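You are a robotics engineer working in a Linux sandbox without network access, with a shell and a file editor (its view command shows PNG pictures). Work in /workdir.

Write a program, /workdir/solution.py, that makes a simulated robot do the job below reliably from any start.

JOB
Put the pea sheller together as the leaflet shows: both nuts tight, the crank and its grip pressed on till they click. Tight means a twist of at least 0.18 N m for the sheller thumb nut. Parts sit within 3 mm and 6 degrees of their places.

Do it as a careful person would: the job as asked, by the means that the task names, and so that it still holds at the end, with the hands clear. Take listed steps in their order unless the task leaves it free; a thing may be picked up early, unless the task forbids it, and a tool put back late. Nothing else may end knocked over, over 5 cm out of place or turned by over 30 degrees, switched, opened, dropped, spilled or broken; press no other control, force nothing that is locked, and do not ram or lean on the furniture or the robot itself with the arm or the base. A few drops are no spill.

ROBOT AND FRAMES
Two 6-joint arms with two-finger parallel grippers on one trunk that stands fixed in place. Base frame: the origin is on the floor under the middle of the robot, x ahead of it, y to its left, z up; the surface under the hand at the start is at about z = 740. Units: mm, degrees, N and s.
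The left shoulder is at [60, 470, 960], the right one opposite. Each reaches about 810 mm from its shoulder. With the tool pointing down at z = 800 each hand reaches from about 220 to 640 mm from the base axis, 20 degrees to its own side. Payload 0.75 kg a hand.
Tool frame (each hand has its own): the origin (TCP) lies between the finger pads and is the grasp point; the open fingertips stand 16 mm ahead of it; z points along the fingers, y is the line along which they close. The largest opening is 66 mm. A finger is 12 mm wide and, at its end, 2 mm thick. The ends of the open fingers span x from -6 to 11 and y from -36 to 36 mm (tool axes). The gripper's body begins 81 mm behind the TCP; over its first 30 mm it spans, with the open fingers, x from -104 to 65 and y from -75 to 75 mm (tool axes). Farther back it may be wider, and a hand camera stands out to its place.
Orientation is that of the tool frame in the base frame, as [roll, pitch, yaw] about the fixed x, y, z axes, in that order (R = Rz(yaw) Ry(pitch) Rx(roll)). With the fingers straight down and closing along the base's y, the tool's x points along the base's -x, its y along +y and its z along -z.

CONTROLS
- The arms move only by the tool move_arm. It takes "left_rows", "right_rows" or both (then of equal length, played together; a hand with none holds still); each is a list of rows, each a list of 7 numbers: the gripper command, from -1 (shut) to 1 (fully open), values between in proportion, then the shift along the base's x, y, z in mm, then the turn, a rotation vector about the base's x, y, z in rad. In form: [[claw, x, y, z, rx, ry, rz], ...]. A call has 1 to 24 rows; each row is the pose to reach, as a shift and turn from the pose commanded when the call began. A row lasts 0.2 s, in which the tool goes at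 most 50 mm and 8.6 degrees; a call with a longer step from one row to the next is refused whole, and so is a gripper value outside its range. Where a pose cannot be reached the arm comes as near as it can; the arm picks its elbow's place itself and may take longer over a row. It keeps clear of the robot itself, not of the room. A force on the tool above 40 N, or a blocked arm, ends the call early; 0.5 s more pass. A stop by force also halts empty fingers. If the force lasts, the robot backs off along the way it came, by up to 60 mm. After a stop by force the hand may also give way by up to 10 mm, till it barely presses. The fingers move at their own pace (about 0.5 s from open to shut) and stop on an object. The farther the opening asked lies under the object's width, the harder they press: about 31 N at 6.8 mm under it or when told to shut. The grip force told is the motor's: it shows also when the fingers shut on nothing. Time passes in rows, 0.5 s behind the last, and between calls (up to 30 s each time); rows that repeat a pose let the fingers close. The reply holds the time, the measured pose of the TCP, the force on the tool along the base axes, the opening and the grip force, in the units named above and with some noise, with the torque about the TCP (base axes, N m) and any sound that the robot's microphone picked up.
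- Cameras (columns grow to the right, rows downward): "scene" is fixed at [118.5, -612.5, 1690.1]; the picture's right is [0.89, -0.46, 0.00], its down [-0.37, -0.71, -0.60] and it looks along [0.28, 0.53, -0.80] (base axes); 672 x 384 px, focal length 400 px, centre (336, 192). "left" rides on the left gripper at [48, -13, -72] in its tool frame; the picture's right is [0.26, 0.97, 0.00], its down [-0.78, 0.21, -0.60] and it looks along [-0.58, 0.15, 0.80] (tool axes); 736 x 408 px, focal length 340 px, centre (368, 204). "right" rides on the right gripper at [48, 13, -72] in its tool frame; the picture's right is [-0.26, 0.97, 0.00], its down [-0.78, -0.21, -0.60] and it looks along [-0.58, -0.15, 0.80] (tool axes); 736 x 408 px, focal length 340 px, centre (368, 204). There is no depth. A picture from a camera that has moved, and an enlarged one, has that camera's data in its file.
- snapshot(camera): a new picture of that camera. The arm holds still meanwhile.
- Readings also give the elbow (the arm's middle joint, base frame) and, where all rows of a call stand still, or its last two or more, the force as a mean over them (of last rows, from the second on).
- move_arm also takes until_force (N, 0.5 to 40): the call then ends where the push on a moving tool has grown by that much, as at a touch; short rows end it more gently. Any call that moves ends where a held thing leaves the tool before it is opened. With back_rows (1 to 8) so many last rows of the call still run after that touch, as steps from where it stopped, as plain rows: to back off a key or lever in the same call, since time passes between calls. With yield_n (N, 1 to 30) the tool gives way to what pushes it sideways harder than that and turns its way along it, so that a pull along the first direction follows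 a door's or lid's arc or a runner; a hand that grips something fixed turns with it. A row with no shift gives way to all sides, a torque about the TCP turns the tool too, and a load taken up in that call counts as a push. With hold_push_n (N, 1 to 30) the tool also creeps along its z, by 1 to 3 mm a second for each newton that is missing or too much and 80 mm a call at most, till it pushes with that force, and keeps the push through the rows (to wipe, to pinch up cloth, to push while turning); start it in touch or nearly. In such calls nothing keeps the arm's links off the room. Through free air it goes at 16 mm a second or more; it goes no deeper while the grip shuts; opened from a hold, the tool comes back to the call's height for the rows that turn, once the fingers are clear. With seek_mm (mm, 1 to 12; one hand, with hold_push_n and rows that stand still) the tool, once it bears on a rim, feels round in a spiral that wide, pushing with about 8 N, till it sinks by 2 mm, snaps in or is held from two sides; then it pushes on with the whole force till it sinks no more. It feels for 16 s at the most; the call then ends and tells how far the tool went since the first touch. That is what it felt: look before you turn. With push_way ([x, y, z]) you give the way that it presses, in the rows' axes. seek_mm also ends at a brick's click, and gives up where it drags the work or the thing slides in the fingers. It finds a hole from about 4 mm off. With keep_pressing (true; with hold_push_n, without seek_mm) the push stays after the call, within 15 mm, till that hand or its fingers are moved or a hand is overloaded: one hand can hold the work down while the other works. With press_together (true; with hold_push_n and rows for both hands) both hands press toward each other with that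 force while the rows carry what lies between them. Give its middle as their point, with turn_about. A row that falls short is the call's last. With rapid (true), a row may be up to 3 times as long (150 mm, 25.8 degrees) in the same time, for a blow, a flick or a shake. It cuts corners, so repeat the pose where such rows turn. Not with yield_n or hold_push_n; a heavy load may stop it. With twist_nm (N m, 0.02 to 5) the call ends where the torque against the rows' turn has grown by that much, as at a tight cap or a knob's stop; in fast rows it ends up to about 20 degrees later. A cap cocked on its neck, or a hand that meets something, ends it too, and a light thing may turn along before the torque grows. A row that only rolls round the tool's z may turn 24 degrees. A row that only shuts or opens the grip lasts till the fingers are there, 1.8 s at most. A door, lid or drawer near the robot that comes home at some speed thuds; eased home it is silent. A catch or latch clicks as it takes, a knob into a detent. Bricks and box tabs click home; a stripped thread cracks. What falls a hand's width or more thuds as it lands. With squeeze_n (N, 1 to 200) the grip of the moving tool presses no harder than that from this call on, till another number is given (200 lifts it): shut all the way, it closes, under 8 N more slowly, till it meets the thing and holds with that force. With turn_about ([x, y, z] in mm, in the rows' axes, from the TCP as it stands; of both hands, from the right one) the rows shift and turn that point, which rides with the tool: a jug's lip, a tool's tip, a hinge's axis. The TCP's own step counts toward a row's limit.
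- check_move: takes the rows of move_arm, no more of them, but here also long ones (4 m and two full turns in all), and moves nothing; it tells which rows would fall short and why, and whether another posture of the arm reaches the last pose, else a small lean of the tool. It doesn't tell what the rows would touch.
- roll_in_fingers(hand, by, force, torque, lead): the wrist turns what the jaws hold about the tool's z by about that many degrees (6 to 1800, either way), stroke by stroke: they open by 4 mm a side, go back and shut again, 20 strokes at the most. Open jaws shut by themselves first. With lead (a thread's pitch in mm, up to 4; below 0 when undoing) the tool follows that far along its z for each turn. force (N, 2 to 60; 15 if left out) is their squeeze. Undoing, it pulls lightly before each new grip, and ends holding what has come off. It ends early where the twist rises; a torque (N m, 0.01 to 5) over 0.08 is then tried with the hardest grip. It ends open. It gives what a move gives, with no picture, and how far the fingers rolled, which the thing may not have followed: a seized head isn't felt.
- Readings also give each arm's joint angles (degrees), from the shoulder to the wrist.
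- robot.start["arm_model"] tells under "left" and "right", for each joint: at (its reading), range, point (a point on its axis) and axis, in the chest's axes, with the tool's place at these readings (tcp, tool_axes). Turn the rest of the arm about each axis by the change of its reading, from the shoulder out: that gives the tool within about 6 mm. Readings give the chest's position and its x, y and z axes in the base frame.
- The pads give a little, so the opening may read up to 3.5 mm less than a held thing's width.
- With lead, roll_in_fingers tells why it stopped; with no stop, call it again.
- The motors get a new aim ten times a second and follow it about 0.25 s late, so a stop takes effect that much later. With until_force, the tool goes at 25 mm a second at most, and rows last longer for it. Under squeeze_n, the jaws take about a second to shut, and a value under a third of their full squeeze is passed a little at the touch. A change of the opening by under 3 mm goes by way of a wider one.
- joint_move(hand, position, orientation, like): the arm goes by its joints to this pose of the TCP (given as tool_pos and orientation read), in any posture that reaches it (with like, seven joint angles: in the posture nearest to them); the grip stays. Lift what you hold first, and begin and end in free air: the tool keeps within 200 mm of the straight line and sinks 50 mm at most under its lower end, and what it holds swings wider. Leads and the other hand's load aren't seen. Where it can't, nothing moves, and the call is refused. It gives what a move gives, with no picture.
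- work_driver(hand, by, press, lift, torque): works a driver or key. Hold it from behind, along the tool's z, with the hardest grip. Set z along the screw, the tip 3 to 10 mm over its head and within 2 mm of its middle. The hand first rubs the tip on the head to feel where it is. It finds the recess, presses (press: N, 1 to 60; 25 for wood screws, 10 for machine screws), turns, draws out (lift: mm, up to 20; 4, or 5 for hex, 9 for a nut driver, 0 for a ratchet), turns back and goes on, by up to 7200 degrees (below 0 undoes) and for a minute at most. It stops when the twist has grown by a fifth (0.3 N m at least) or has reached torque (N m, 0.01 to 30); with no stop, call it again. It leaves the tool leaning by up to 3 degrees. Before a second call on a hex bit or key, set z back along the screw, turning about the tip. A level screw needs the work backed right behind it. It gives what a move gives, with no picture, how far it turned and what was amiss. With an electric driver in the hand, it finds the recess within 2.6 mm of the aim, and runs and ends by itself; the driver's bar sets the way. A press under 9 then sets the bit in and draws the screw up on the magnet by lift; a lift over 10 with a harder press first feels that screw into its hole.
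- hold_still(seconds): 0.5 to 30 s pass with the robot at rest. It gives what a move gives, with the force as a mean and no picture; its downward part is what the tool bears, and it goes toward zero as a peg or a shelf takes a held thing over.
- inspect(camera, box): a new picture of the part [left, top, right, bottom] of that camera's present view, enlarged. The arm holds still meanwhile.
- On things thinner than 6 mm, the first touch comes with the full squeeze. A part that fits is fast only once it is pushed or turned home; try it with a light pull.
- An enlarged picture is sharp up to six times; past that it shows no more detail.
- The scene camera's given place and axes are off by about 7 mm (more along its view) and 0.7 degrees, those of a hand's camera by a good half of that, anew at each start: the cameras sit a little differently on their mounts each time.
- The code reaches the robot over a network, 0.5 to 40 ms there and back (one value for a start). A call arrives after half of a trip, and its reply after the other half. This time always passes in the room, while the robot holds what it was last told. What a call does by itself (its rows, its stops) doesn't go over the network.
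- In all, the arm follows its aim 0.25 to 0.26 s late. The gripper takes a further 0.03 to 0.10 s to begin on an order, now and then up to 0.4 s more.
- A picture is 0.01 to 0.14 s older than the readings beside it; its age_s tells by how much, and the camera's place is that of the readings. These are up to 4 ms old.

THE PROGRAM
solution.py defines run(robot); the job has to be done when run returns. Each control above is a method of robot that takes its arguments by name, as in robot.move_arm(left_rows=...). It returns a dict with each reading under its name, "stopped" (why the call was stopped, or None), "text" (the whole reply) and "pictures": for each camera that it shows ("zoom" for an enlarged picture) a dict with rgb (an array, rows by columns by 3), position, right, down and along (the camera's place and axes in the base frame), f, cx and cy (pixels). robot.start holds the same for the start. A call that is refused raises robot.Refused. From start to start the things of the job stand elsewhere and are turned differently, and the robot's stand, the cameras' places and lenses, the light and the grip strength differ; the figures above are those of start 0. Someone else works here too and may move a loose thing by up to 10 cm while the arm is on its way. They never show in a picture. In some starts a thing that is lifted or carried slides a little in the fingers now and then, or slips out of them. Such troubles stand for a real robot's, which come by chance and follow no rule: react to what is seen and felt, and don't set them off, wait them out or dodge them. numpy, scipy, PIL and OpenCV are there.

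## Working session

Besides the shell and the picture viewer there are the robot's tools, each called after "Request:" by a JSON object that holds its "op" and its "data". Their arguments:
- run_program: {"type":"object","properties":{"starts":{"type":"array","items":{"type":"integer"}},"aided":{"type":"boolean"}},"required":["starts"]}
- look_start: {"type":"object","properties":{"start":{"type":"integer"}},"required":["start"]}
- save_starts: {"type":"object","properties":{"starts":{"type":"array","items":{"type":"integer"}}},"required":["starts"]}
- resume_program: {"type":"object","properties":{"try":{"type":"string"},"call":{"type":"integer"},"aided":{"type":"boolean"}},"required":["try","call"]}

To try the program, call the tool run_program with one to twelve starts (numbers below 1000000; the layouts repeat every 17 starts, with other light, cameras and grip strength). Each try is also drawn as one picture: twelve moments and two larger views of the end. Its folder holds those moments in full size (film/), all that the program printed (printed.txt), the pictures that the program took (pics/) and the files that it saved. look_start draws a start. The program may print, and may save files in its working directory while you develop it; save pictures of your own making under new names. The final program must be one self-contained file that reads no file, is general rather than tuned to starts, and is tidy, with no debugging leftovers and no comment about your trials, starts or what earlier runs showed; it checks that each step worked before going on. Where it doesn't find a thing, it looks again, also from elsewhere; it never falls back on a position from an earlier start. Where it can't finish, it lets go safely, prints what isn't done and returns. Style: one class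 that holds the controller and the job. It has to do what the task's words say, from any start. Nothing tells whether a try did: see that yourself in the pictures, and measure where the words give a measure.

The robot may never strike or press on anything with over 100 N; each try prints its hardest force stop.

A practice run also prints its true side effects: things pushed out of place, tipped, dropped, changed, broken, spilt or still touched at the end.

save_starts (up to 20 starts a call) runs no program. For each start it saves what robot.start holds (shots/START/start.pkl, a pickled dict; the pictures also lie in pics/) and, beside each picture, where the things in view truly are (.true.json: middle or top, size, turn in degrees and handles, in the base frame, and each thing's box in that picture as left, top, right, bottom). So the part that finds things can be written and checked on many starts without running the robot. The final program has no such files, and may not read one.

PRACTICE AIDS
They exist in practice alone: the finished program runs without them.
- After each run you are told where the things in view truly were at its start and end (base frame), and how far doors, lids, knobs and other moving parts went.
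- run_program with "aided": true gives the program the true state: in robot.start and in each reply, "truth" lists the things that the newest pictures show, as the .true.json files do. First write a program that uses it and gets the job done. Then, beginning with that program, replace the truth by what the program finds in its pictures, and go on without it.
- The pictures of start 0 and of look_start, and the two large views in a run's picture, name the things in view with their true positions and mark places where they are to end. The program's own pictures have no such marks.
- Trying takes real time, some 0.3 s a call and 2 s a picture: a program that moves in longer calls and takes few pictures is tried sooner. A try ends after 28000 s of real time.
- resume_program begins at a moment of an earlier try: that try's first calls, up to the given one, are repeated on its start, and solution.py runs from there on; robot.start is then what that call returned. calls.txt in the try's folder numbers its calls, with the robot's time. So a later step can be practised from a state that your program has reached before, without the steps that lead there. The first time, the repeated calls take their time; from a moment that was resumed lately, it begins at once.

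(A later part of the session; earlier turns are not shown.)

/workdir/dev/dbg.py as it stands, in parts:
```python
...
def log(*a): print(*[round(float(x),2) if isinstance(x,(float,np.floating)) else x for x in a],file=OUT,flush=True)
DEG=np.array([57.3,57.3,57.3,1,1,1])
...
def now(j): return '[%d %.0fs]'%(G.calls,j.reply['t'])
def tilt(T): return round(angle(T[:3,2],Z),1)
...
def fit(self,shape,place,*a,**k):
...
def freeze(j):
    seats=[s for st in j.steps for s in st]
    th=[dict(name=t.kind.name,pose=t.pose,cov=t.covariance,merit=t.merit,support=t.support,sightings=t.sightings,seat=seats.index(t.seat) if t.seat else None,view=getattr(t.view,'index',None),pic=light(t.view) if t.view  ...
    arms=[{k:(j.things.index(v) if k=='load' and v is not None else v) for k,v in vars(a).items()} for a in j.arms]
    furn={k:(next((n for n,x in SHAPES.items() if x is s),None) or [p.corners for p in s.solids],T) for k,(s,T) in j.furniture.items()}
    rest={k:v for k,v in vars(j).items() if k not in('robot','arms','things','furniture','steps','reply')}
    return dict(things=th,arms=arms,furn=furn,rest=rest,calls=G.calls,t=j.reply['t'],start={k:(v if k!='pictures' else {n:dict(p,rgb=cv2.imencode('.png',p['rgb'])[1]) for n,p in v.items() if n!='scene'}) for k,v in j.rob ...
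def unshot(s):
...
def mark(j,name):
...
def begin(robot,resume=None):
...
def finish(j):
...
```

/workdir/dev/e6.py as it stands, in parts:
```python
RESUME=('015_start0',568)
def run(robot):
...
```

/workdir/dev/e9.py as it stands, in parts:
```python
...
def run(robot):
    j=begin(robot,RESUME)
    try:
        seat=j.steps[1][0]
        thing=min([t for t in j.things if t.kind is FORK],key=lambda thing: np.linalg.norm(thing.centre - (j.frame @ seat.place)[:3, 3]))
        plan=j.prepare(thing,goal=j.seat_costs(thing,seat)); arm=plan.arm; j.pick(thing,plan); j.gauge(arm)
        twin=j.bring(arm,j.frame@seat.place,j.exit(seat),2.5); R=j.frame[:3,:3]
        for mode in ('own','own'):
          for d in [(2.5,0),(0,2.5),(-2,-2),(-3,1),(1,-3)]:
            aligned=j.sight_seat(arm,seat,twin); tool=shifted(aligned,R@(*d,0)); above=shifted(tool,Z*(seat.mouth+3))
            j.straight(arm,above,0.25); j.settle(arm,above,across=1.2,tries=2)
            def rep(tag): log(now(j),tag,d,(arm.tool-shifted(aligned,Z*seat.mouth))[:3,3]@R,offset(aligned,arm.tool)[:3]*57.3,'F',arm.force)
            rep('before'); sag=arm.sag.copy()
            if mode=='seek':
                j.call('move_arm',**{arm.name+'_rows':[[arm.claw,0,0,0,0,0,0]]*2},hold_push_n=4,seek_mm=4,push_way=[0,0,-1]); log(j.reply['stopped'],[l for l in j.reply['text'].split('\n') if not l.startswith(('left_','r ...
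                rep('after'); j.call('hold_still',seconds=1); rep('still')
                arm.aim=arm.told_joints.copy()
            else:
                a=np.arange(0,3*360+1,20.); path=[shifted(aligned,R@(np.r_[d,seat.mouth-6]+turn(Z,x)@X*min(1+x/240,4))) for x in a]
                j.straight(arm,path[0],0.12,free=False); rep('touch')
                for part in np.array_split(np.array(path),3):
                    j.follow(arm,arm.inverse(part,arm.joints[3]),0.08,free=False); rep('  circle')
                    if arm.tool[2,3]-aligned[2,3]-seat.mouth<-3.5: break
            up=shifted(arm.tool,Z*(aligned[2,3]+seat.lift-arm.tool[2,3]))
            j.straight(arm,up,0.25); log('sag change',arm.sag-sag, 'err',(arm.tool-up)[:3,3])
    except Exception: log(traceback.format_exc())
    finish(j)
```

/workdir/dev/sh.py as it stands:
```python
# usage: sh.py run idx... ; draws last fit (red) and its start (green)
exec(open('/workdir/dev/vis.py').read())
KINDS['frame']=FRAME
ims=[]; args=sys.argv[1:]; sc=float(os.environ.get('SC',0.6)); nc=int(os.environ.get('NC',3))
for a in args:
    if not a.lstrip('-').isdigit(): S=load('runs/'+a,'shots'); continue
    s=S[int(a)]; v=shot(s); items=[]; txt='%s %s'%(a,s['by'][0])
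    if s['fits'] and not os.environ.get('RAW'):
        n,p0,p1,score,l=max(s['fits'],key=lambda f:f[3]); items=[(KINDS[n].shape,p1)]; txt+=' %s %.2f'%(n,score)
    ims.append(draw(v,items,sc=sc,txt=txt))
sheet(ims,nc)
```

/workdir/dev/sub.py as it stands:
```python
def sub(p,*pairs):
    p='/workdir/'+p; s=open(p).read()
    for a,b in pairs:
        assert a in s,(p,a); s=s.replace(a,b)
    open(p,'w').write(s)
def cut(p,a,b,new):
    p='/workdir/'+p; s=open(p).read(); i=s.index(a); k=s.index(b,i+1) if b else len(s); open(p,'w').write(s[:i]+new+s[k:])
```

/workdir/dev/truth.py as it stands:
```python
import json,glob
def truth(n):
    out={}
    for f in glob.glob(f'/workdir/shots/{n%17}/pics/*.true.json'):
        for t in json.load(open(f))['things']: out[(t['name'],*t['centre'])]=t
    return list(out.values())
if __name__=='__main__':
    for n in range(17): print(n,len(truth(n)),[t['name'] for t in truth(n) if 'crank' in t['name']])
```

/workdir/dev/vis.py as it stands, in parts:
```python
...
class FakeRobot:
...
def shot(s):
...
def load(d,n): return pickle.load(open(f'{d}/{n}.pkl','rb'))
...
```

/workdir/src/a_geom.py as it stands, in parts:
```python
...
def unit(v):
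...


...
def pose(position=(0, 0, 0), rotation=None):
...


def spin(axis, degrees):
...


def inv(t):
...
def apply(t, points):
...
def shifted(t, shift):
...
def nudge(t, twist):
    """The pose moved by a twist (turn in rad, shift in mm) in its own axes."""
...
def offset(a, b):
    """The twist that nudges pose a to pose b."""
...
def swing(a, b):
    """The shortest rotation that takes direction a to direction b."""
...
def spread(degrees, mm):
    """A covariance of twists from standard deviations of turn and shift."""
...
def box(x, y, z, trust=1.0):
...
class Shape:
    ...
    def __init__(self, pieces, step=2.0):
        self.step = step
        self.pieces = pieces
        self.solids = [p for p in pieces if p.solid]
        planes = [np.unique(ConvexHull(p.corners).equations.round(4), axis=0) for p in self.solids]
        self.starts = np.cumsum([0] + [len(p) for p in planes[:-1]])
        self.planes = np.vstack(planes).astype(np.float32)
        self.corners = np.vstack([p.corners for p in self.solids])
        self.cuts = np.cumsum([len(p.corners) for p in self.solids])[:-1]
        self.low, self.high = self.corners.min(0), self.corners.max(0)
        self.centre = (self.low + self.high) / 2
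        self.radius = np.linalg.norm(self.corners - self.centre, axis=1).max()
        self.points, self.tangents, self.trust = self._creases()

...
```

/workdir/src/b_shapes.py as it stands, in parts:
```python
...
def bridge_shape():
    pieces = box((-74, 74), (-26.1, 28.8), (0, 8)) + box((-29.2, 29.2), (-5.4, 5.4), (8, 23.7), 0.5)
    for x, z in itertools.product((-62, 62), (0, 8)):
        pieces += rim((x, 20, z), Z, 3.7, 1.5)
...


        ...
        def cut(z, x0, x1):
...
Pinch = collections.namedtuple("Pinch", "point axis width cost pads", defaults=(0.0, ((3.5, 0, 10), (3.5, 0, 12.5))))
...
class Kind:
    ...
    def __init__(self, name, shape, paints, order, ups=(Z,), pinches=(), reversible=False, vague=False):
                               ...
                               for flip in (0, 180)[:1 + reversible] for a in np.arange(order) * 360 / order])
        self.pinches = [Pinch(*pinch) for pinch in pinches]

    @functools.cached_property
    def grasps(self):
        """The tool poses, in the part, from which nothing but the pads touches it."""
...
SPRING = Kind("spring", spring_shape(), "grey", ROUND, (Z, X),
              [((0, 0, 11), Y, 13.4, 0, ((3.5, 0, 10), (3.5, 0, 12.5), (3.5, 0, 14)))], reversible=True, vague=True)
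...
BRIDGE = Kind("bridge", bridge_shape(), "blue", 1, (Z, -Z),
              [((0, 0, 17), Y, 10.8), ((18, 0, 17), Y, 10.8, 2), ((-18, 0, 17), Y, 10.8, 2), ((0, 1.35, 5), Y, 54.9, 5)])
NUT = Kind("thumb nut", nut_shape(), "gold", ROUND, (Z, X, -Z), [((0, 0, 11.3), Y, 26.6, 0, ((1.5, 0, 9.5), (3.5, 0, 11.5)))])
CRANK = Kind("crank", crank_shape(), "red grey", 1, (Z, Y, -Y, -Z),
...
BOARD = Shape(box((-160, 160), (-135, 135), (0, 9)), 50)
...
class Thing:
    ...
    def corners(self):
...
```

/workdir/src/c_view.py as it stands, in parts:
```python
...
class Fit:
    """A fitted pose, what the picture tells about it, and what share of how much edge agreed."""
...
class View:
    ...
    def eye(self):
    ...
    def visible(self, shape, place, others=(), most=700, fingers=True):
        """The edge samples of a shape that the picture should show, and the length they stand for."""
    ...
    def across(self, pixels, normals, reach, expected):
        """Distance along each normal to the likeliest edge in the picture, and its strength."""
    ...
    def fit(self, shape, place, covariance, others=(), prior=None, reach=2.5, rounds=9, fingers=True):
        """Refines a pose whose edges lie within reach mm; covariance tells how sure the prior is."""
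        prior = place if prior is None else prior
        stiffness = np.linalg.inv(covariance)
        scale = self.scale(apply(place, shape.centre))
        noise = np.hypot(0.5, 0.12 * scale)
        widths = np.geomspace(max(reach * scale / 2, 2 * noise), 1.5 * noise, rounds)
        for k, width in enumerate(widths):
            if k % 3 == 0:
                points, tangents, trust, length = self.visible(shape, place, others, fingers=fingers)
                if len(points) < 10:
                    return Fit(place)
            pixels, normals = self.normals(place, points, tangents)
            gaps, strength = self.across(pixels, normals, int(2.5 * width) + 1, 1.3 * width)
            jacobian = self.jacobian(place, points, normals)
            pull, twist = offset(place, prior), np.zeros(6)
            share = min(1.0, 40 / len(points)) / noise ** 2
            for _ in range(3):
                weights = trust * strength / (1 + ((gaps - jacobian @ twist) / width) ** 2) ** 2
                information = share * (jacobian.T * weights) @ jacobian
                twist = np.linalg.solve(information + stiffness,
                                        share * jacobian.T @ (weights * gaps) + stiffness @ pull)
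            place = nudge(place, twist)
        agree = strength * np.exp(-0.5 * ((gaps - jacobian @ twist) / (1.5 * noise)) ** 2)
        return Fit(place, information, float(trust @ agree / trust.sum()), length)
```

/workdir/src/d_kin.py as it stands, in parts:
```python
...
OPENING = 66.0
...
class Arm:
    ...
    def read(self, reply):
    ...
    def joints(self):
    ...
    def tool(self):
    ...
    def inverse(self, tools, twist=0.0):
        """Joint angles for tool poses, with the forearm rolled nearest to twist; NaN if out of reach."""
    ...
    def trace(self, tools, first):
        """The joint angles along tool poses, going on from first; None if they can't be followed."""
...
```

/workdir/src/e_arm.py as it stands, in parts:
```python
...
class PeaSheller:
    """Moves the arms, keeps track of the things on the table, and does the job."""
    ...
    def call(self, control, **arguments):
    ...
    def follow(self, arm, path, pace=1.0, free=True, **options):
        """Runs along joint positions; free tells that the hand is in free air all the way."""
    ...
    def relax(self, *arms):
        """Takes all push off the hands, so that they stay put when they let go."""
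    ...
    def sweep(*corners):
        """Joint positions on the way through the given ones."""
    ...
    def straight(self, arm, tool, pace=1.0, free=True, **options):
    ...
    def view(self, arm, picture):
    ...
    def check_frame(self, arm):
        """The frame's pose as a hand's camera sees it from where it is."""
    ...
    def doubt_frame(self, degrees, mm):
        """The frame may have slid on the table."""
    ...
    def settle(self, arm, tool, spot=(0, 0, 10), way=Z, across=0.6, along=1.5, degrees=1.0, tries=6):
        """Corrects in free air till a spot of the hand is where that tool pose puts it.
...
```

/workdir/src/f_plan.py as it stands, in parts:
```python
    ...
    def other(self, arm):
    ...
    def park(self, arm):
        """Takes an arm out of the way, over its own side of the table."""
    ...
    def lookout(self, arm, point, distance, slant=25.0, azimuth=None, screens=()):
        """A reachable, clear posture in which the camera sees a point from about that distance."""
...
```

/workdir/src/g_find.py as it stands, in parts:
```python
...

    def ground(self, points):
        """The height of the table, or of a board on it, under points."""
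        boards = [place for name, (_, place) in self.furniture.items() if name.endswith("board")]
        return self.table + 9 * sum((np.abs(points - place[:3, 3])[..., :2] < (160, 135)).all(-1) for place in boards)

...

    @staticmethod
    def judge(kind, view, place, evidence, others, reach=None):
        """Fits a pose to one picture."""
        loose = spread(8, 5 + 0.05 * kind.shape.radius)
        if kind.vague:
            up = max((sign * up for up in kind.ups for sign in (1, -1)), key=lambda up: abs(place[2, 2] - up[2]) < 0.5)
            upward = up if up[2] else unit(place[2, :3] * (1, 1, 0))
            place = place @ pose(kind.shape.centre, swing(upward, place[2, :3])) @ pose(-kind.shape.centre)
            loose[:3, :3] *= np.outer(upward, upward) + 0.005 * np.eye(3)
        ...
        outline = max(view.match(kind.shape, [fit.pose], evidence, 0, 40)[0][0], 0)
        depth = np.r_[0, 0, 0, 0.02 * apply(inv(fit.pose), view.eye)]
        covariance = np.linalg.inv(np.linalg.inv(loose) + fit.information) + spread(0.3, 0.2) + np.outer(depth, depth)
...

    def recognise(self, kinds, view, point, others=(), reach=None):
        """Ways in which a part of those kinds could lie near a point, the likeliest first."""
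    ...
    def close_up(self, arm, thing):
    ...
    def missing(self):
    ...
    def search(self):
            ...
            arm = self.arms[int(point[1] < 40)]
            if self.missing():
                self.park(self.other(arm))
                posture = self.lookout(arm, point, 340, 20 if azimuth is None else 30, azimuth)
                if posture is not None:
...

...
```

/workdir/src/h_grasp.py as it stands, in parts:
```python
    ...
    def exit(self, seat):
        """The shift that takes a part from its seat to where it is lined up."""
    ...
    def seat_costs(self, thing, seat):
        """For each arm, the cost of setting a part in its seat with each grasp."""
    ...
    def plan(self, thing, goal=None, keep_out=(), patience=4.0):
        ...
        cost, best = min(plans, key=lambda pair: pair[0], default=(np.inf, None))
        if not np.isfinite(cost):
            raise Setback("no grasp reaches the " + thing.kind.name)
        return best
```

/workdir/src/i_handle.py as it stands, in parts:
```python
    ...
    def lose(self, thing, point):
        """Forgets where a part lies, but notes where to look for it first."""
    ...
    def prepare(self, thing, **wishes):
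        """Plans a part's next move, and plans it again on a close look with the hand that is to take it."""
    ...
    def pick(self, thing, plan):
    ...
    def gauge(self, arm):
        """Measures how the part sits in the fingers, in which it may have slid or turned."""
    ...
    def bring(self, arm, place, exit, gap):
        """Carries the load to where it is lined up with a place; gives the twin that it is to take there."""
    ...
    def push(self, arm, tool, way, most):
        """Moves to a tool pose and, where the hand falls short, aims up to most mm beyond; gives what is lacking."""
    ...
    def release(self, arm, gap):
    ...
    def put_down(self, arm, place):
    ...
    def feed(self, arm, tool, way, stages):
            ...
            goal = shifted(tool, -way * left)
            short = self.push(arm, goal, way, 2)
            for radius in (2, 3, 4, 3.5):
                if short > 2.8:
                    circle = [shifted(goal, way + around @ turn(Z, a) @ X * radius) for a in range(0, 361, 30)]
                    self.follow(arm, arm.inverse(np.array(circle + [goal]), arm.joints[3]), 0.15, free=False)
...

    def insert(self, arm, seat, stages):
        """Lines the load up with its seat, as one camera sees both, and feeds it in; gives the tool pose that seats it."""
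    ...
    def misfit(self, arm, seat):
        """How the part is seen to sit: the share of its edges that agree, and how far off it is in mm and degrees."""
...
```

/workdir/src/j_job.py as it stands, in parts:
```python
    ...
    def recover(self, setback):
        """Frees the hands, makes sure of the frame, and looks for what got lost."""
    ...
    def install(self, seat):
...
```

```bash
cd /workdir; grep -v " sight" runs/020_start0/o.txt | cut -c1-200
```

```text
===== [568 634s] surveyed cpu 0 wall 0
missing []
===== [568 634s] pressure block cpu 0 wall 0
[570 640s] prepare pressure block left at [270.1 321.7 757.3] moved [-1.8 -0.1 -0.6] tilt 20.5 m 0.72 w 20 way [ 0.   0.3 -1. ] spot None v 0
[580 650s] pick width 18.9 fit 0.68 250.8 [ 0.6 -0.2 -0.3] hold-nom [ 0.   0.3 -0.  -1.2  0.   0.1]
[581 650s] gauge 0.57 240 d [-0.5  0.2  0.4 -0.5  0.2 -1. ] w 18.9 v 2
[584 655s] gauge 0.58 239 d [ 0.2 -0.3 -0.2 -0.1 -0.  -0.1] w 18.9 v 4
[591 662s]   settle False [ 0.   1.3 -1.6] [-0.1  0.1  0. ] n 6
[597 675s] feed False [-2.4 -0.6 40.1] [ 1.1 -1.   0.2] calls 6
[600 676s] gauge 0.59 238 d [-0.2  1.6 -0.6 -0.6 -0.1  2.9] w 18.9 v 6
[606 682s]   settle True [ 0.2 -0.2  0.3] [-0.1  0.2 -0.1] n 5
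[609 686s] feed True [ 0.3  0.3 -0.6] [-0.1  0.2 -0.6] calls 3
[615 690s] misfit pressure block 0.62 0.73 1.28 v 8
===== [615 690s] spring cpu 8 wall 106
[618 696s] prepare spring left at [330.1 246.4 758.2] moved [-1.5  0.4  0.2] tilt 0.1 m 0.6 w 13.4 way [-0.3  0.  -1. ] spot None v 9
[629 706s] pick width 13.2 fit 0.56 87.0 [0.3 0.4 0.6] hold-nom [ 0.  -0.2 -0.  -0.9 -0.  -0.7]
[630 706s] gauge 0.49 112 d [-0.3  0.3 -0.1  0.6 -0.2 -0.1] w 13.2 v 11
[634 717s] gauge 0.54 105 d [-0.1 -0.3 -0.   1.4 -0.4 -1.8] w 13.2 v 13
[638 722s]   settle True [-0.4 -0.4 -0.7] [-0.7  0.3 -0. ] n 3
[649 754s] feed False [-0.4 -1.1  3.1] [-0.5  0.3 -0.2] calls 11
[652 756s] gauge 0.51 98 d [ 0.1 -1.1  0.   0.6 -0.5 -0.2] w 13.2 v 15
[658 762s]   settle True [-0.6  0.   0.3] [-0.4  0.4  0.1] n 5
[664 783s] feed False [-2.7  0.2 13.8] [-0.9  0.3 -0.4] calls 6
[667 784s] gauge 0.54 98 d [ 0.  -0.9  0.   0.1 -0.1 -0.5] w 13.0 v 17
[674 791s]   settle False [ 1.   0.6 -1.2] [ 0.5 -0.2  0. ] n 6
[681 814s] feed False [-0.1 -2.2  3.3] [-0.   0.6 -0.2] calls 7
[684 816s] gauge 0.59 100 d [ 0.1 -1.   0.  -0.   0.1 -0.5] w 13.3 v 19
[688 820s]   settle True [-0.1 -0.5 -0. ] [-0.3  0.  -0.2] n 3
[694 841s] feed False [-5.2 -1.4 13.7] [-0.8  0.8 -0.3] calls 6
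[697 842s] gauge 0.5 89 d [ 0.  -0.9  0.  -0.3  0.1  0.2] w 13.2 v 21
[702 847s]   settle True [-0.4  0.  -0.6] [ 0.5  0.  -0. ] n 4
[709 868s] feed False [ 0.3 -0.3  3.7] [-0.4  0.3 -0.1] calls 7
[710 870s] SETBACK the spring won't go into its seat v 21
[711 870s] gauge 0.64 110 d [-0.2 -0.8 -0.1 -0.1  0.5 -1. ] w 13.2 v 22
[712 870s] gauge 0.65 110 d [-0.1  0.1 -0.1 -0.1  0.1  0.3] w 13.2 v 23
[739 899s] prepare spring left at [328.2 247.7 758.2] moved [-0.3 -0.   0.2] tilt 0.1 m 0.65 w 13.4 way [-0.3  0.  -1. ] spot None v 31
[749 908s] pick width 13.4 fit 0.53 88.0 [0.2 0.  0.9] hold-nom [-0.  -0.4 -0.  -0.7  0.   0.2]
[750 908s] gauge 0.55 109 d [-0.1 -0.5 -0.   1.4 -0.5 -1.2] w 13.4 v 33
[754 918s] gauge 0.52 100 d [ 0.  -0.5  0.   0.2 -0.2  0.4] w 13.4 v 35
[757 921s]   settle True [0.1 0.  0.7] [ 0.2  0.1 -0.2] n 2
[764 943s] feed False [-0.4 -1.2  3.3] [-0.4  0.2 -0.1] calls 7
[767 944s] gauge 0.53 100 d [-0.  -0.4 -0.   0.   0.  -0.1] w 13.4 v 37
[770 948s]   settle True [-0.1 -0.2 -0.3] [-0.3  0.3  0.1] n 2
[776 970s] feed False [-1.8  0.  18.5] [-0.9  0.5 -0.1] calls 6
[779 971s] gauge 0.56 100 d [-0.  -0.8 -0.   0.3 -0.2 -0.6] w 13.4 v 39
[784 976s]   settle True [-0.6  0.1  0.1] [ 0.  -0.3 -0. ] n 4
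[790 996s] feed False [-3.1 -0.9 13.5] [-0.7  0.4 -0.3] calls 6
[793 998s] gauge 0.55 96 d [-0.  -0.2 -0.   0.2 -0.1 -0.4] w 13.4 v 41
[794 1000s]   settle True [-0.2 -0.5  0.1] [-0.4  0.1 -0.3] n 0
[801 1021s] feed False [ 1.3 -0.7  3.2] [ 0.   0.2 -0.2] calls 7
[804 1023s] gauge 0.54 96 d [ 0.  -0.5  0.   0.1 -0.1 -0.8] w 13.3 v 43
[806 1026s]   settle True [-0.5  0.3  0. ] [0.2 0.1 0.3] n 1
[812 1047s] feed False [-2.1  0.2 12.3] [-0.6  0.4 -0.3] calls 6
[813 1048s] SETBACK the spring won't go into its seat v 43
[814 1048s] gauge 0.55 96 d [-0.1  0.3 -0.  -0.   0.1 -0.7] w 12.5 v 44
[815 1048s] gauge 0.57 98 d [-0.  -0.5 -0.   0.3  0.  -0.9] w 12.5 v 45
[819 1062s] gauge 0.53 96 d [-0.  -0.2 -0.  -0.1 -0.1  0.7] w 12.5 v 46
[822 1065s]   settle True [-1.5 -1.7  0.6] [ 0.9  0.3 -0. ] n 2
[832 1081s] prepare spring left at [471.3  70.8 749. ] moved [-1.3  3.1 -3.5] tilt 0.4 m 0.58 w 13.4 way [-0.3  0.  -1. ] spot None v 48
[842 1092s] pick width 13.2 fit 0.5 142.0 [ 0.3 -0.3 -0.5] hold-nom [ 0.   0.1  0.   0.8  0.  -0.4]
[843 1092s] gauge 0.48 90 d [-0.   7.3  0.  -3.2  0.5  3. ] w 13.2 v 50
[846 1098s] gauge 0.43 90 d [-0.1  0.1  0.1 -0.1  0.1  0.4] w 13.2 v 52
[850 1102s]   settle True [-0.3  0.1 -0.3] [ 0.  -0.5  0.3] n 3
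[856 1116s] feed True [ 1.  -1.4 -0.2] [-0.  -0.2 -0.2] calls 6
[862 1120s] misfit spring 0.7 0.35 1.32 v 54
===== [862 1120s] spring cpu 37 wall 1359
[865 1127s] prepare spring left at [340.4 514.1 749. ] moved [-1.8  0.4 -0.6] tilt 0.5 m 0.67 w 13.4 way [ 0.  0. -1.] spot None v 55
[876 1137s] pick width 13.0 fit 0.6 140.0 [0.1 0.2 0.6] hold-nom [ 0.  -0.3 -0.  -0.   0.   0.9]
[877 1137s] gauge 0.47 102 d [ 0.1 -3.6  0.  -0.  -0.2  0.2] w 13.0 v 57
[881 1145s] gauge 0.47 104 d [-0.   0.  -0.  -0.  -0.1  0.3] w 13.0 v 59
[884 1148s]   settle True [-0.5  0.   0.4] [ 0.6  0.1 -0. ] n 2
[892 1165s] feed True [-0.6 -1.3 -0.5] [-0.3  0.3 -0.2] calls 8
[898 1169s] misfit spring 0.51 4.4 4.3 v 61
===== [898 1169s] pod guide cpu 42 wall 1480
[902 1180s] prepare pod guide right at [ 513.  -114.5  754.7] moved [0.6 0.6 0.1] tilt 0.2 m 0.72 w 50 way [ 0.   0.3 -1. ] spot None v 62
[911 1190s] pick width 49.2 fit 0.78 847.0 [ 0.   0.6 -0.6] hold-nom [ 0.   0.1  0.  -0.1 -0.   0.3]
[912 1190s] gauge 0.68 803 d [-0.1  0.7 -0.1  0.2 -0.1 -0.1] w 49.2 v 64
[916 1202s] gauge 0.65 799 d [ 0.1 -0.6  0.   0.1 -0.   0.2] w 49.2 v 66
[923 1210s]   settle False [-2.3  0.6  1.6] [0.2 0.4 0.1] n 6
[927 1214s] feed True [ 0.6 -0.3  0.7] [-0.1 -0.3  0.1] calls 4
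[933 1219s] misfit pod guide 0.71 1.09 0.35 v 68
===== [933 1219s] pod guide cpu 50 wall 1579
[936 1223s] prepare pod guide right at [ 564.4 -225.8  763.4] moved [-0.5  0.8 -0.3] tilt 0.0 m 0.74 w 50 way [ 0.   0.3 -1. ] spot None v 69
[947 1234s] pick width 49.4 fit 0.77 851.0 [ 1.1  1.1 -0.6] hold-nom [ 0.  -0.9 -0.  -0.6 -0.  -0.7]
[948 1234s] gauge 0.72 805 d [-0.2  0.4  0.1  0.8 -0.1  0.6] w 49.4 v 71
[951 1243s] gauge 0.73 805 d [ 0.   0.1 -0.  -0.  -0.   0. ] w 49.4 v 73
[956 1249s]   settle True [-0.1  0.6  0.9] [ 0.2  0.1 -0. ] n 4
[962 1258s] feed True [0.4 0.1 1.2] [-0.3 -0.1 -0.2] calls 6
[968 1263s] misfit pod guide 0.8 0.87 0.17 v 75
===== [968 1263s] bridge cpu 57 wall 1686
[971 1270s] prepare bridge right at [ 476.1 -440.4  758.6] moved [-0.7 -0.6 -0. ] tilt 4.9 m 0.87 w 10.8 way [ 0.3  0.  -1. ] spot None v 76
[979 1278s] pick width 11.5 fit 0.78 335.0 [ 0.6  0.6 -0.8] hold-nom [ 0.  -0.5 -0.   0.2  0.  -0.1]
[980 1278s] gauge 0.79 236 d [ 0.9  0.  -0.  -0.   0.3  0.8] w 11.5 v 78
[981 1282s] !! move_arm ['heard: thud', 'stopped in row 13 (right hand): the held thing left the tool; the commanded pose is now the measured one'] ['stopped', 'text', 't', 'heard', 'stopped in row 13
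[981 1282s] SETBACK the arm was stopped: stopped in row 13 (right hand): the held thing left the tool; the commanded pose is now the measured one v 78
[991 1294s] SETBACK no grasp reaches the bridge v 84
[993 1298s] SETBACK no grasp reaches the bridge v 85
[995 1301s] SETBACK no grasp reaches the bridge v 86
[997 1302s] SETBACK no grasp reaches the bridge v 87
[999 1304s] SETBACK no grasp reaches the bridge v 88
[1001 1306s] SETBACK no grasp reaches the bridge v 89
[1003 1308s] SETBACK no grasp reaches the bridge v 90
[1005 1309s] SETBACK no grasp reaches the bridge v 91
[1007 1311s] SETBACK no grasp reaches the bridge v 92
[1009 1313s] SETBACK no grasp reaches the bridge v 93
[1011 1315s] SETBACK no grasp reaches the bridge v 94
Traceback (most recent call last):
  File "solution.py", line 2128, in run
    if seat.thing is None: mark(j,seat.kind.name); j.install(seat)
                                                   ~~~~~~~~~^^^^^^
  File "solution.py", line 2022, in install
    raise Setback("the %s couldn't be fitted" % seat.kind.name)
<run_path>.Setback: the bridge couldn't be fitted

===== [1013 1316s] end cpu 75 wall 1783
```

```bash
cd /workdir; SC=0.55 NC=4 python3 dev/sh.py 020_start0 11 13 21 50 57 61 76 77 78 80 81 82; python3 - <<'E'
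exec(open('/workdir/dev/vis.py').read())
St=load('runs/020_start0','states'); print({k:v['name'] for k,v in St.items() if k!='start'})
for t in St[1013]['things']:
    if t['seat'] is None: print(t['name'],t['pose'][:3,3],t['pose'][:3,2],round(t['merit'],2),t['view'])
E
```

```text
{568: 'pressure block', 615: 'spring', 862: 'spring', 898: 'pod guide', 933: 'pod guide', 968: 'bridge', 1013: 'end'}
crank [ 380.93 -400.22  750.32] [0.05 0.02 1.  ] 0.73 None
thumb nut [488.74 182.69 753.77] [ 0.01 -1.    0.  ] 0.72 None
thumb nut [464.13 237.77 749.95] [-0.05  0.    1.  ] 0.71 None
crank grip [ 266.47 -388.86  740.47] [-0.01 -0.    1.  ] 0.77 None
bridge [ 490.78 -377.72  758.74] [-0.06  0.02 -1.  ] 0.92 84
```

View /workdir/v/a.png

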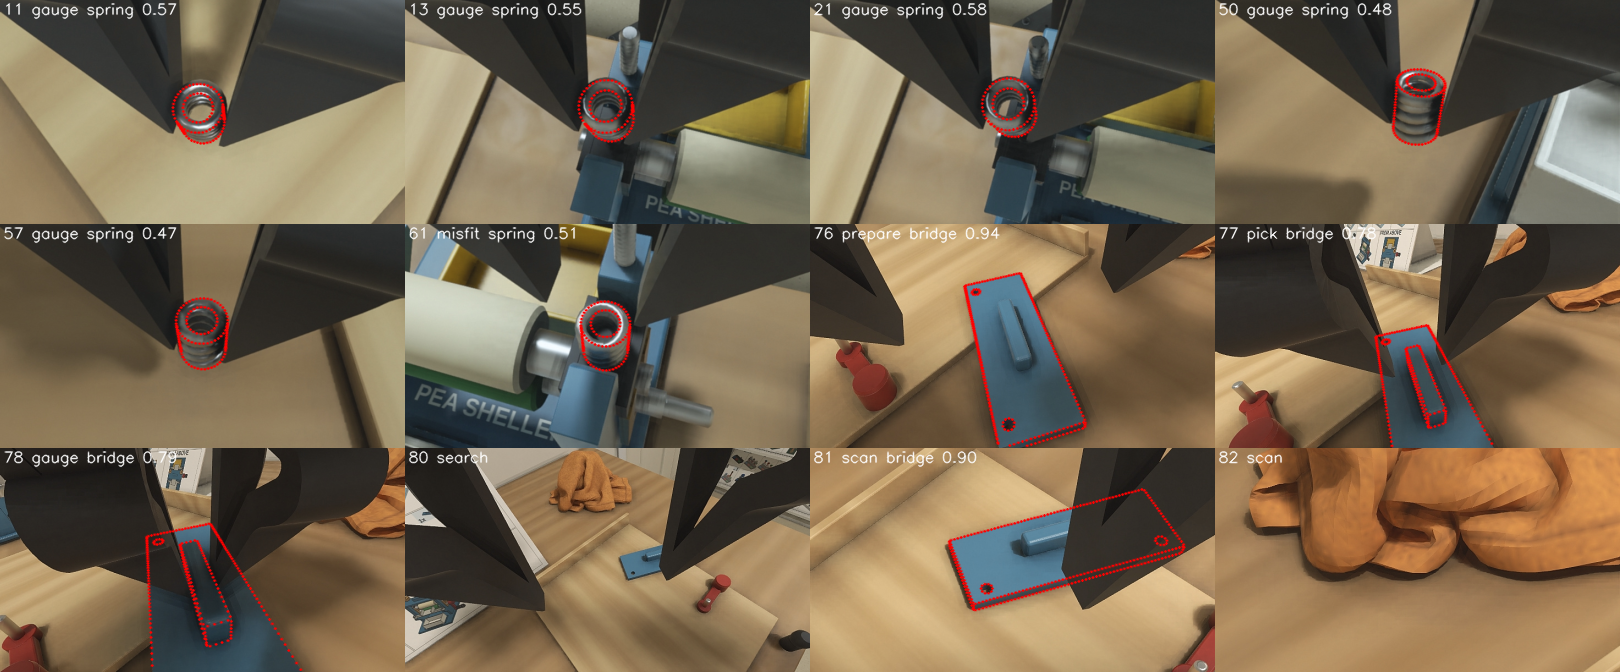

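```bash
cd /workdir; cat > /tmp/ed3.py <<'E'
exec(open('/workdir/dev/sub.py').read())
sub('src/a_geom.py',('''        self.step = step
        self.pieces = pieces
''','''        self.step = step
        self.pieces = pieces
        self.size_doubt = 1e-4
'''))
sub('src/b_shapes.py',('''        self.pinches = [Pinch(*pinch) for pinch in pinches]
''','''        self.pinches = [Pinch(*pinch) for pinch in pinches]
        if pinches:
            shape.size_doubt = 0.05 if vague else 0.006
'''),('((1.5, 0, 9.5), (3.5, 0, 11.5))','((1, 0, 9.2), (3.5, 0, 11.5))'),
('box((-29.2, 29.2), (-5.4, 5.4), (8, 23.7), 0.5)','box((-29.5, 29.5), (-5.8, 5.8), (8, 23.5), 0.5)'),
('[((0, 0, 17), Y, 10.8), ((18, 0, 17), Y, 10.8, 2), ((-18, 0, 17), Y, 10.8, 2),','[((0, 0, 16), Y, 12), ((18, 0, 16), Y, 12, 2), ((-18, 0, 16), Y, 12, 2),'))
cut('src/c_view.py','        prior = place if prior is None',None,'''        prior = place if prior is None else prior
        stiffness = np.diag(np.r_[np.zeros(6), shape.size_doubt ** -2])
        stiffness[:6, :6] = np.linalg.inv(covariance)
        scale = self.scale(apply(place, shape.centre))
        noise, growth = np.hypot(0.5, 0.12 * scale), 0.0
        widths = np.geomspace(max(reach * scale / 2, 2 * noise), 1.5 * noise, rounds)
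        for k, width in enumerate(widths):
            if k % 3 == 0:
                nominal, tangents, trust, length = self.visible(shape, place, others, fingers=fingers)
                if len(nominal) < 10:
                    return Fit(place)
            points = nominal + growth * (nominal - shape.centre)
            pixels, normals = self.normals(place, points, tangents)
            gaps, strength = self.across(pixels, normals, int(2.5 * width) + 1, 1.3 * width)
            jacobian = self.jacobian(place, points, normals)
            jacobian = np.c_[jacobian, (jacobian[:, 3:] * (nominal - shape.centre)).sum(1)]
            pull, change = np.r_[offset(place, prior), -growth], np.zeros(7)
            share = min(1.0, 40 / len(points)) / noise ** 2
            for _ in range(3):
                weights = trust * strength / (1 + ((gaps - jacobian @ change) / width) ** 2) ** 2
                information = share * (jacobian.T * weights) @ jacobian
                change = np.linalg.solve(information + stiffness, share * jacobian.T @ (weights * gaps) + stiffness @ pull)
            place, growth = nudge(place, change[:6]), growth + change[6]
        agree = strength * np.exp(-0.5 * ((gaps - jacobian @ change) / (1.5 * noise)) ** 2)
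        information = information - np.outer(information[6], information[6]) / (information + stiffness)[6, 6]
        return Fit(place, information[:6, :6], float(trust @ agree / trust.sum()), length)
''')
sub('src/c_view.py',('''        """Refines a pose whose edges lie within reach mm; covariance tells how sure the prior is."""''',
'''        """Refines a pose whose edges lie within reach mm; covariance tells how sure the prior is.

        The shape may grow a little, so that an error in its size isn't taken for depth."""'''))
sub('src/g_find.py',
('''    def ground(self, points):
        """The height of the table, or of a board on it, under points."""''','''    def ground(self, points, inset=0.0):
        """The height of the table, or of a board on it, under points."""'''),
('[..., :2] < (160, 135)).all(-1)','[..., :2] + inset < (160, 135)).all(-1)'),
('''    @staticmethod
    def judge(kind, view,''','''    def judge(self, kind, view,'''),
('''        """Fits a pose to one picture."""''','''        """Fits a pose to one picture; a pose that sinks into the ground counts for less."""'''),
('''        depth = np.r_[0, 0, 0, 0.02 * apply''','''        corners = apply(fit.pose, kind.shape.corners)
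        tolerance = 2 + (0.01 + kind.shape.size_doubt) * (view.eye[2] - self.table)
        outline /= 1 + max((self.ground(corners, 8) - corners[:, 2]).max() / tolerance - 1, 0) ** 2
        depth = np.r_[0, 0, 0, 0.02 * apply'''),
('''            up = max((sign * up for up in kind.ups for sign in (1, -1)), key=lambda up: abs(place[2, 2] - up[2]) < 0.5)
            upward = up if up[2] else unit(place[2, :3] * (1, 1, 0))
''','''            upward = unit(place[2, :3] * (Z if abs(place[2, 2]) > 0.7 else X + Y))
'''),
('''            if self.missing():
                self.park(self.other(arm))
                posture = self.lookout(arm, point''','''            if self.missing() or any(thing.sightings < 2 and np.linalg.norm(thing.centre - point) < 150
                                     for thing in self.things if thing.seat is None):
                self.park(self.other(arm))
                posture = self.lookout(arm, point'''))
sub('src/h_grasp.py',('''        if not np.isfinite(cost):
''','''        if not np.isfinite(cost):
            self.lose(thing, thing.centre)
'''))
sub('src/i_handle.py',
('''            short = self.push(arm, goal, way, 2)
            for radius in (2, 3, 4, 3.5):''','''            short, last = self.push(arm, goal, way, 2), left < 0 and len(stages) > 1
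            for radius in (2,) if last else (2, 3, 4):'''),
('''            if short > 2.8:
                return False''','''            if short > (5.5 if last else 2.8):
                return False'''))
E
python3 /tmp/ed3.py
cat > dev/e10.py <<'E'
RESUME=('015_start0',568)
def take(j,seat):
    for moves in range(6):
        try:
            loose=[t for t in j.things if t.kind is seat.kind and t.seat is None]
            thing=min(loose,key=lambda thing: np.linalg.norm(thing.centre - (j.frame @ seat.place)[:3, 3]))
            plan=j.prepare(thing,goal=j.seat_costs(thing,seat),patience=4+3*moves); j.pick(thing,plan)
            if plan.spot is None: return plan.arm
            j.put_down(plan.arm,plan.spot)
        except Setback as s: j.recover(s)
def nut(j,seat):
    arm=take(j,seat); R=j.frame[:3,:3]; j.gauge(arm); twin=j.bring(arm,j.frame@seat.place,j.exit(seat),2.5)
    j.follow(arm,j.sweep(arm.joints,np.r_[arm.joints[:5],-150]))
    seen=j.check_frame(arm); j.gauge(arm); log('hold',arm.hold[:3,3],arm.hold[:3,2],'q',arm.joints)
    stud=(seen@seat.place)[:3,3]+Z*seat.mouth
    def at(d,T=None):
        T=arm.tool if T is None else T; T=pose(T[:3,3],swing((T@arm.hold)[:3,2],Z)@T[:3,:3]); return shifted(T,stud+R@d-(T@arm.hold)[:3,3])
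    def rep(tag): log(now(j),tag,((arm.tool@arm.hold)[:3,3]-stud)@R,'tilt',tilt(arm.tool@arm.hold),'J6',arm.joints[5],'F',arm.force,j.reply[arm.name+'_moment'],'w',arm.width)
    T=at((0,0,5)); j.straight(arm,T,.25); j.settle(arm,T,arm.hold[:3,3]); rep('above')
    j.straight(arm,at((0,0,-8),T),.12,free=False); rep('pushed')
    for d in ((3,0),(0,3),(-3,0),(0,-3),(0,0)):
        j.follow(arm,arm.inverse(at((*d,-8),T),arm.joints[3]),.15,free=False); rep('side %s'%(d,))
    path=arm.trace([at((0,0,-8),T@spin(Z,a)) for a in range(10,301,10)],arm.joints); j.follow(arm,path,1,free=False); rep('turned'); T=T@spin(Z,300)
    j.follow(arm,arm.inverse(at((0,0,2),T),arm.joints[3]),.15,free=False); rep('pulled'); j.close_up(arm,arm.load)
    j.follow(arm,arm.inverse(at((0,0,-6),T),arm.joints[3]),.15,free=False); rep('pushed')
    j.relax(arm); rep('relaxed'); thing=arm.load; mark(j,'nut on')
    for k,by in enumerate((360,1800,1800,1800,1800)):
        j.call('roll_in_fingers',hand=arm.name,by=by,force=15,torque=0.3,lead=1); rep('rolled'); log({k:v for k,v in j.reply.items() if not k.startswith(('left','right','chest','text','pictures'))})
        thing.pose=arm.tool@arm.hold; v=j.close_up(arm,thing); place=pose(stud)
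        fits=[v.fit(NUT.shape,shifted(place,-h*Z),spread(1,(.7,.7,1.5))) for h in range(0,19,2)]; b=max(fits,key=lambda f:f.score); log('  nut seen',b.score,b.pose[:3,3]-stud)
        if j.reply['stopped'] or 'twist' in j.reply['text']: break
    arm.aim=arm.told_joints.copy(); arm.load=None; arm.claw=2*arm.width/OPENING-1; thing.seat,seat.thing=seat,thing
    sag=arm.sag.copy(); j.straight(arm,shifted(arm.tool,40*Z),.25); log('sag change',arm.sag-sag); j.misfit(arm,seat)
def press(j,seat):
    arm=take(j,seat); thing=arm.load; tool=j.insert(arm,seat,[seat.mouth-6]); way=j.frame[:3,:3]@seat.way; mark(j,'at mouth'); f0=j.frame
    for beyond in range(-6,31,3):
        j.follow(arm,arm.inverse(shifted(tool,beyond*way),arm.joints[3]),.12,free=False)
        log(now(j),'beyond',beyond,(arm.tool-tool)[:3,3]@j.frame[:3,:3],offset(tool,arm.tool)[:3]*57.3,'F',arm.force@j.frame[:3,:3],'w',arm.width)
        if 'click' in j.reply['text']: break
    j.gauge(arm); j.release(arm,2.5); thing.seat,seat.thing=seat,thing; j.doubt_frame(2,5); j.misfit(arm,seat); log('frame moved',offset(f0,j.frame)*DEG)
def run(robot):
    j=begin(robot,RESUME)
    for name,f in (('bridge',lambda:j.install(j.steps[7][0])),('nut',lambda:nut(j,j.steps[8][0])),('crank',lambda:press(j,j.steps[9][0])),('grip',lambda:press(j,j.steps[10][0]))):
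        try: mark(j,name); f()
        except Exception:
            log(traceback.format_exc())
            if any(a.load for a in j.arms): break
    finish(j)
E
python3 build.py dev/dbg.py dev/e10.py; python3 - <<'E'
exec(open('/workdir/dev/vis.py').read())
exec(open('/workdir/dev/sim.py').read().split('\n',1)[1]) if 0 else None
S=load('runs/020_start0','shots')
j=PeaSheller(FakeRobot(0)); St=load('runs/020_start0','states'); st=St[968]; j.frame=st['rest']['frame']
for k,(s,T) in st['furn'].items():
    if k.endswith('board'): j.furniture[k]=(BOARD,T)
for i in (76,81,84):
    v=shot(S[i]); f=j.recognise([BRIDGE],v,S[i]['point']); print(i,[(round(t.merit,2),round(t.support),round(t.pose[2,2],2)) for t in f[:6]])
for i in (11,13,21,50,57):
    s=S[i]; v=shot(s); f=v.fit(SPRING.shape,s['tool']@s['hold'],spread(.7,1.2),rounds=12); print(i,round(f.score,2),(inv(s['tool'])@f.pose-s['hold'])[:3,3])
E
rm -f o.txt; cat dev/sim.py
```

```text
2176 lines
76 [(np.float64(0.87), 341, np.float64(1.0)), (np.float64(0.87), 340, np.float64(1.0)), (np.float64(0.79), 249, np.float64(1.0)), (np.float64(0.79), 249, np.float64(1.0)), (np.float64(0.52), 36, np.float64(-1.0)), (np.float64(0.52), 36, np.float64(-1.0))]
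81 [(np.float64(0.63), 56, np.float64(1.0)), (np.float64(0.63), 56, np.float64(1.0)), (np.float64(0.63), 55, np.float64(1.0)), (np.float64(0.63), 55, np.float64(1.0)), (np.float64(0.6), 45, np.float64(1.0)), (np.float64(0.59), 44, np.float64(1.0))]
84 [(np.float64(0.89), 332, np.float64(1.0)), (np.float64(0.89), 332, np.float64(1.0)), (np.float64(0.76), 157, np.float64(0.99)), (np.float64(0.77), 152, np.float64(0.99)), (np.float64(0.48), 23, np.float64(-1.0)), (np.float64(0.48), 23, np.float64(-1.0))]
11 0.53 [0.43 0.2  0.19]
13 0.54 [ 0.63 -0.67  0.23]
21 0.47 [-0.33  0.14 -0.14]
50 0.45 [-0.76 -0.06  0.18]
57 0.38 [-0.01 -0.12  0.15]
exec(open('/workdir/dev/vis.py').read())
NM={'bearing fork':'fork','green roller':'green','cream roller':'cream','pressure block':'block','spring':'spring','pod guide':'guide','bridge':'bridge','thumb nut':'nut','crank':'sheller crank','crank grip':'grip','white pea catcher':'white','yellow hull catcher':'yellow'}
def world(d):
    n=int(d.split('start')[1]); st=load(d,'state'); S=load(d,'shots')
    j=PeaSheller(FakeRobot(n)); j.frame=st['frame']; j.map_furniture([shot(S[i]) for i in st['views']])
    j.things=[Thing(KINDS[t['name']],t['pose'],t['cov'],None,t['merit']) for t in st['things']]
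    j.weed()
    for t in j.things:
        t.covariance=t.covariance+spread(0,10); j.rest(t)
    return j
```

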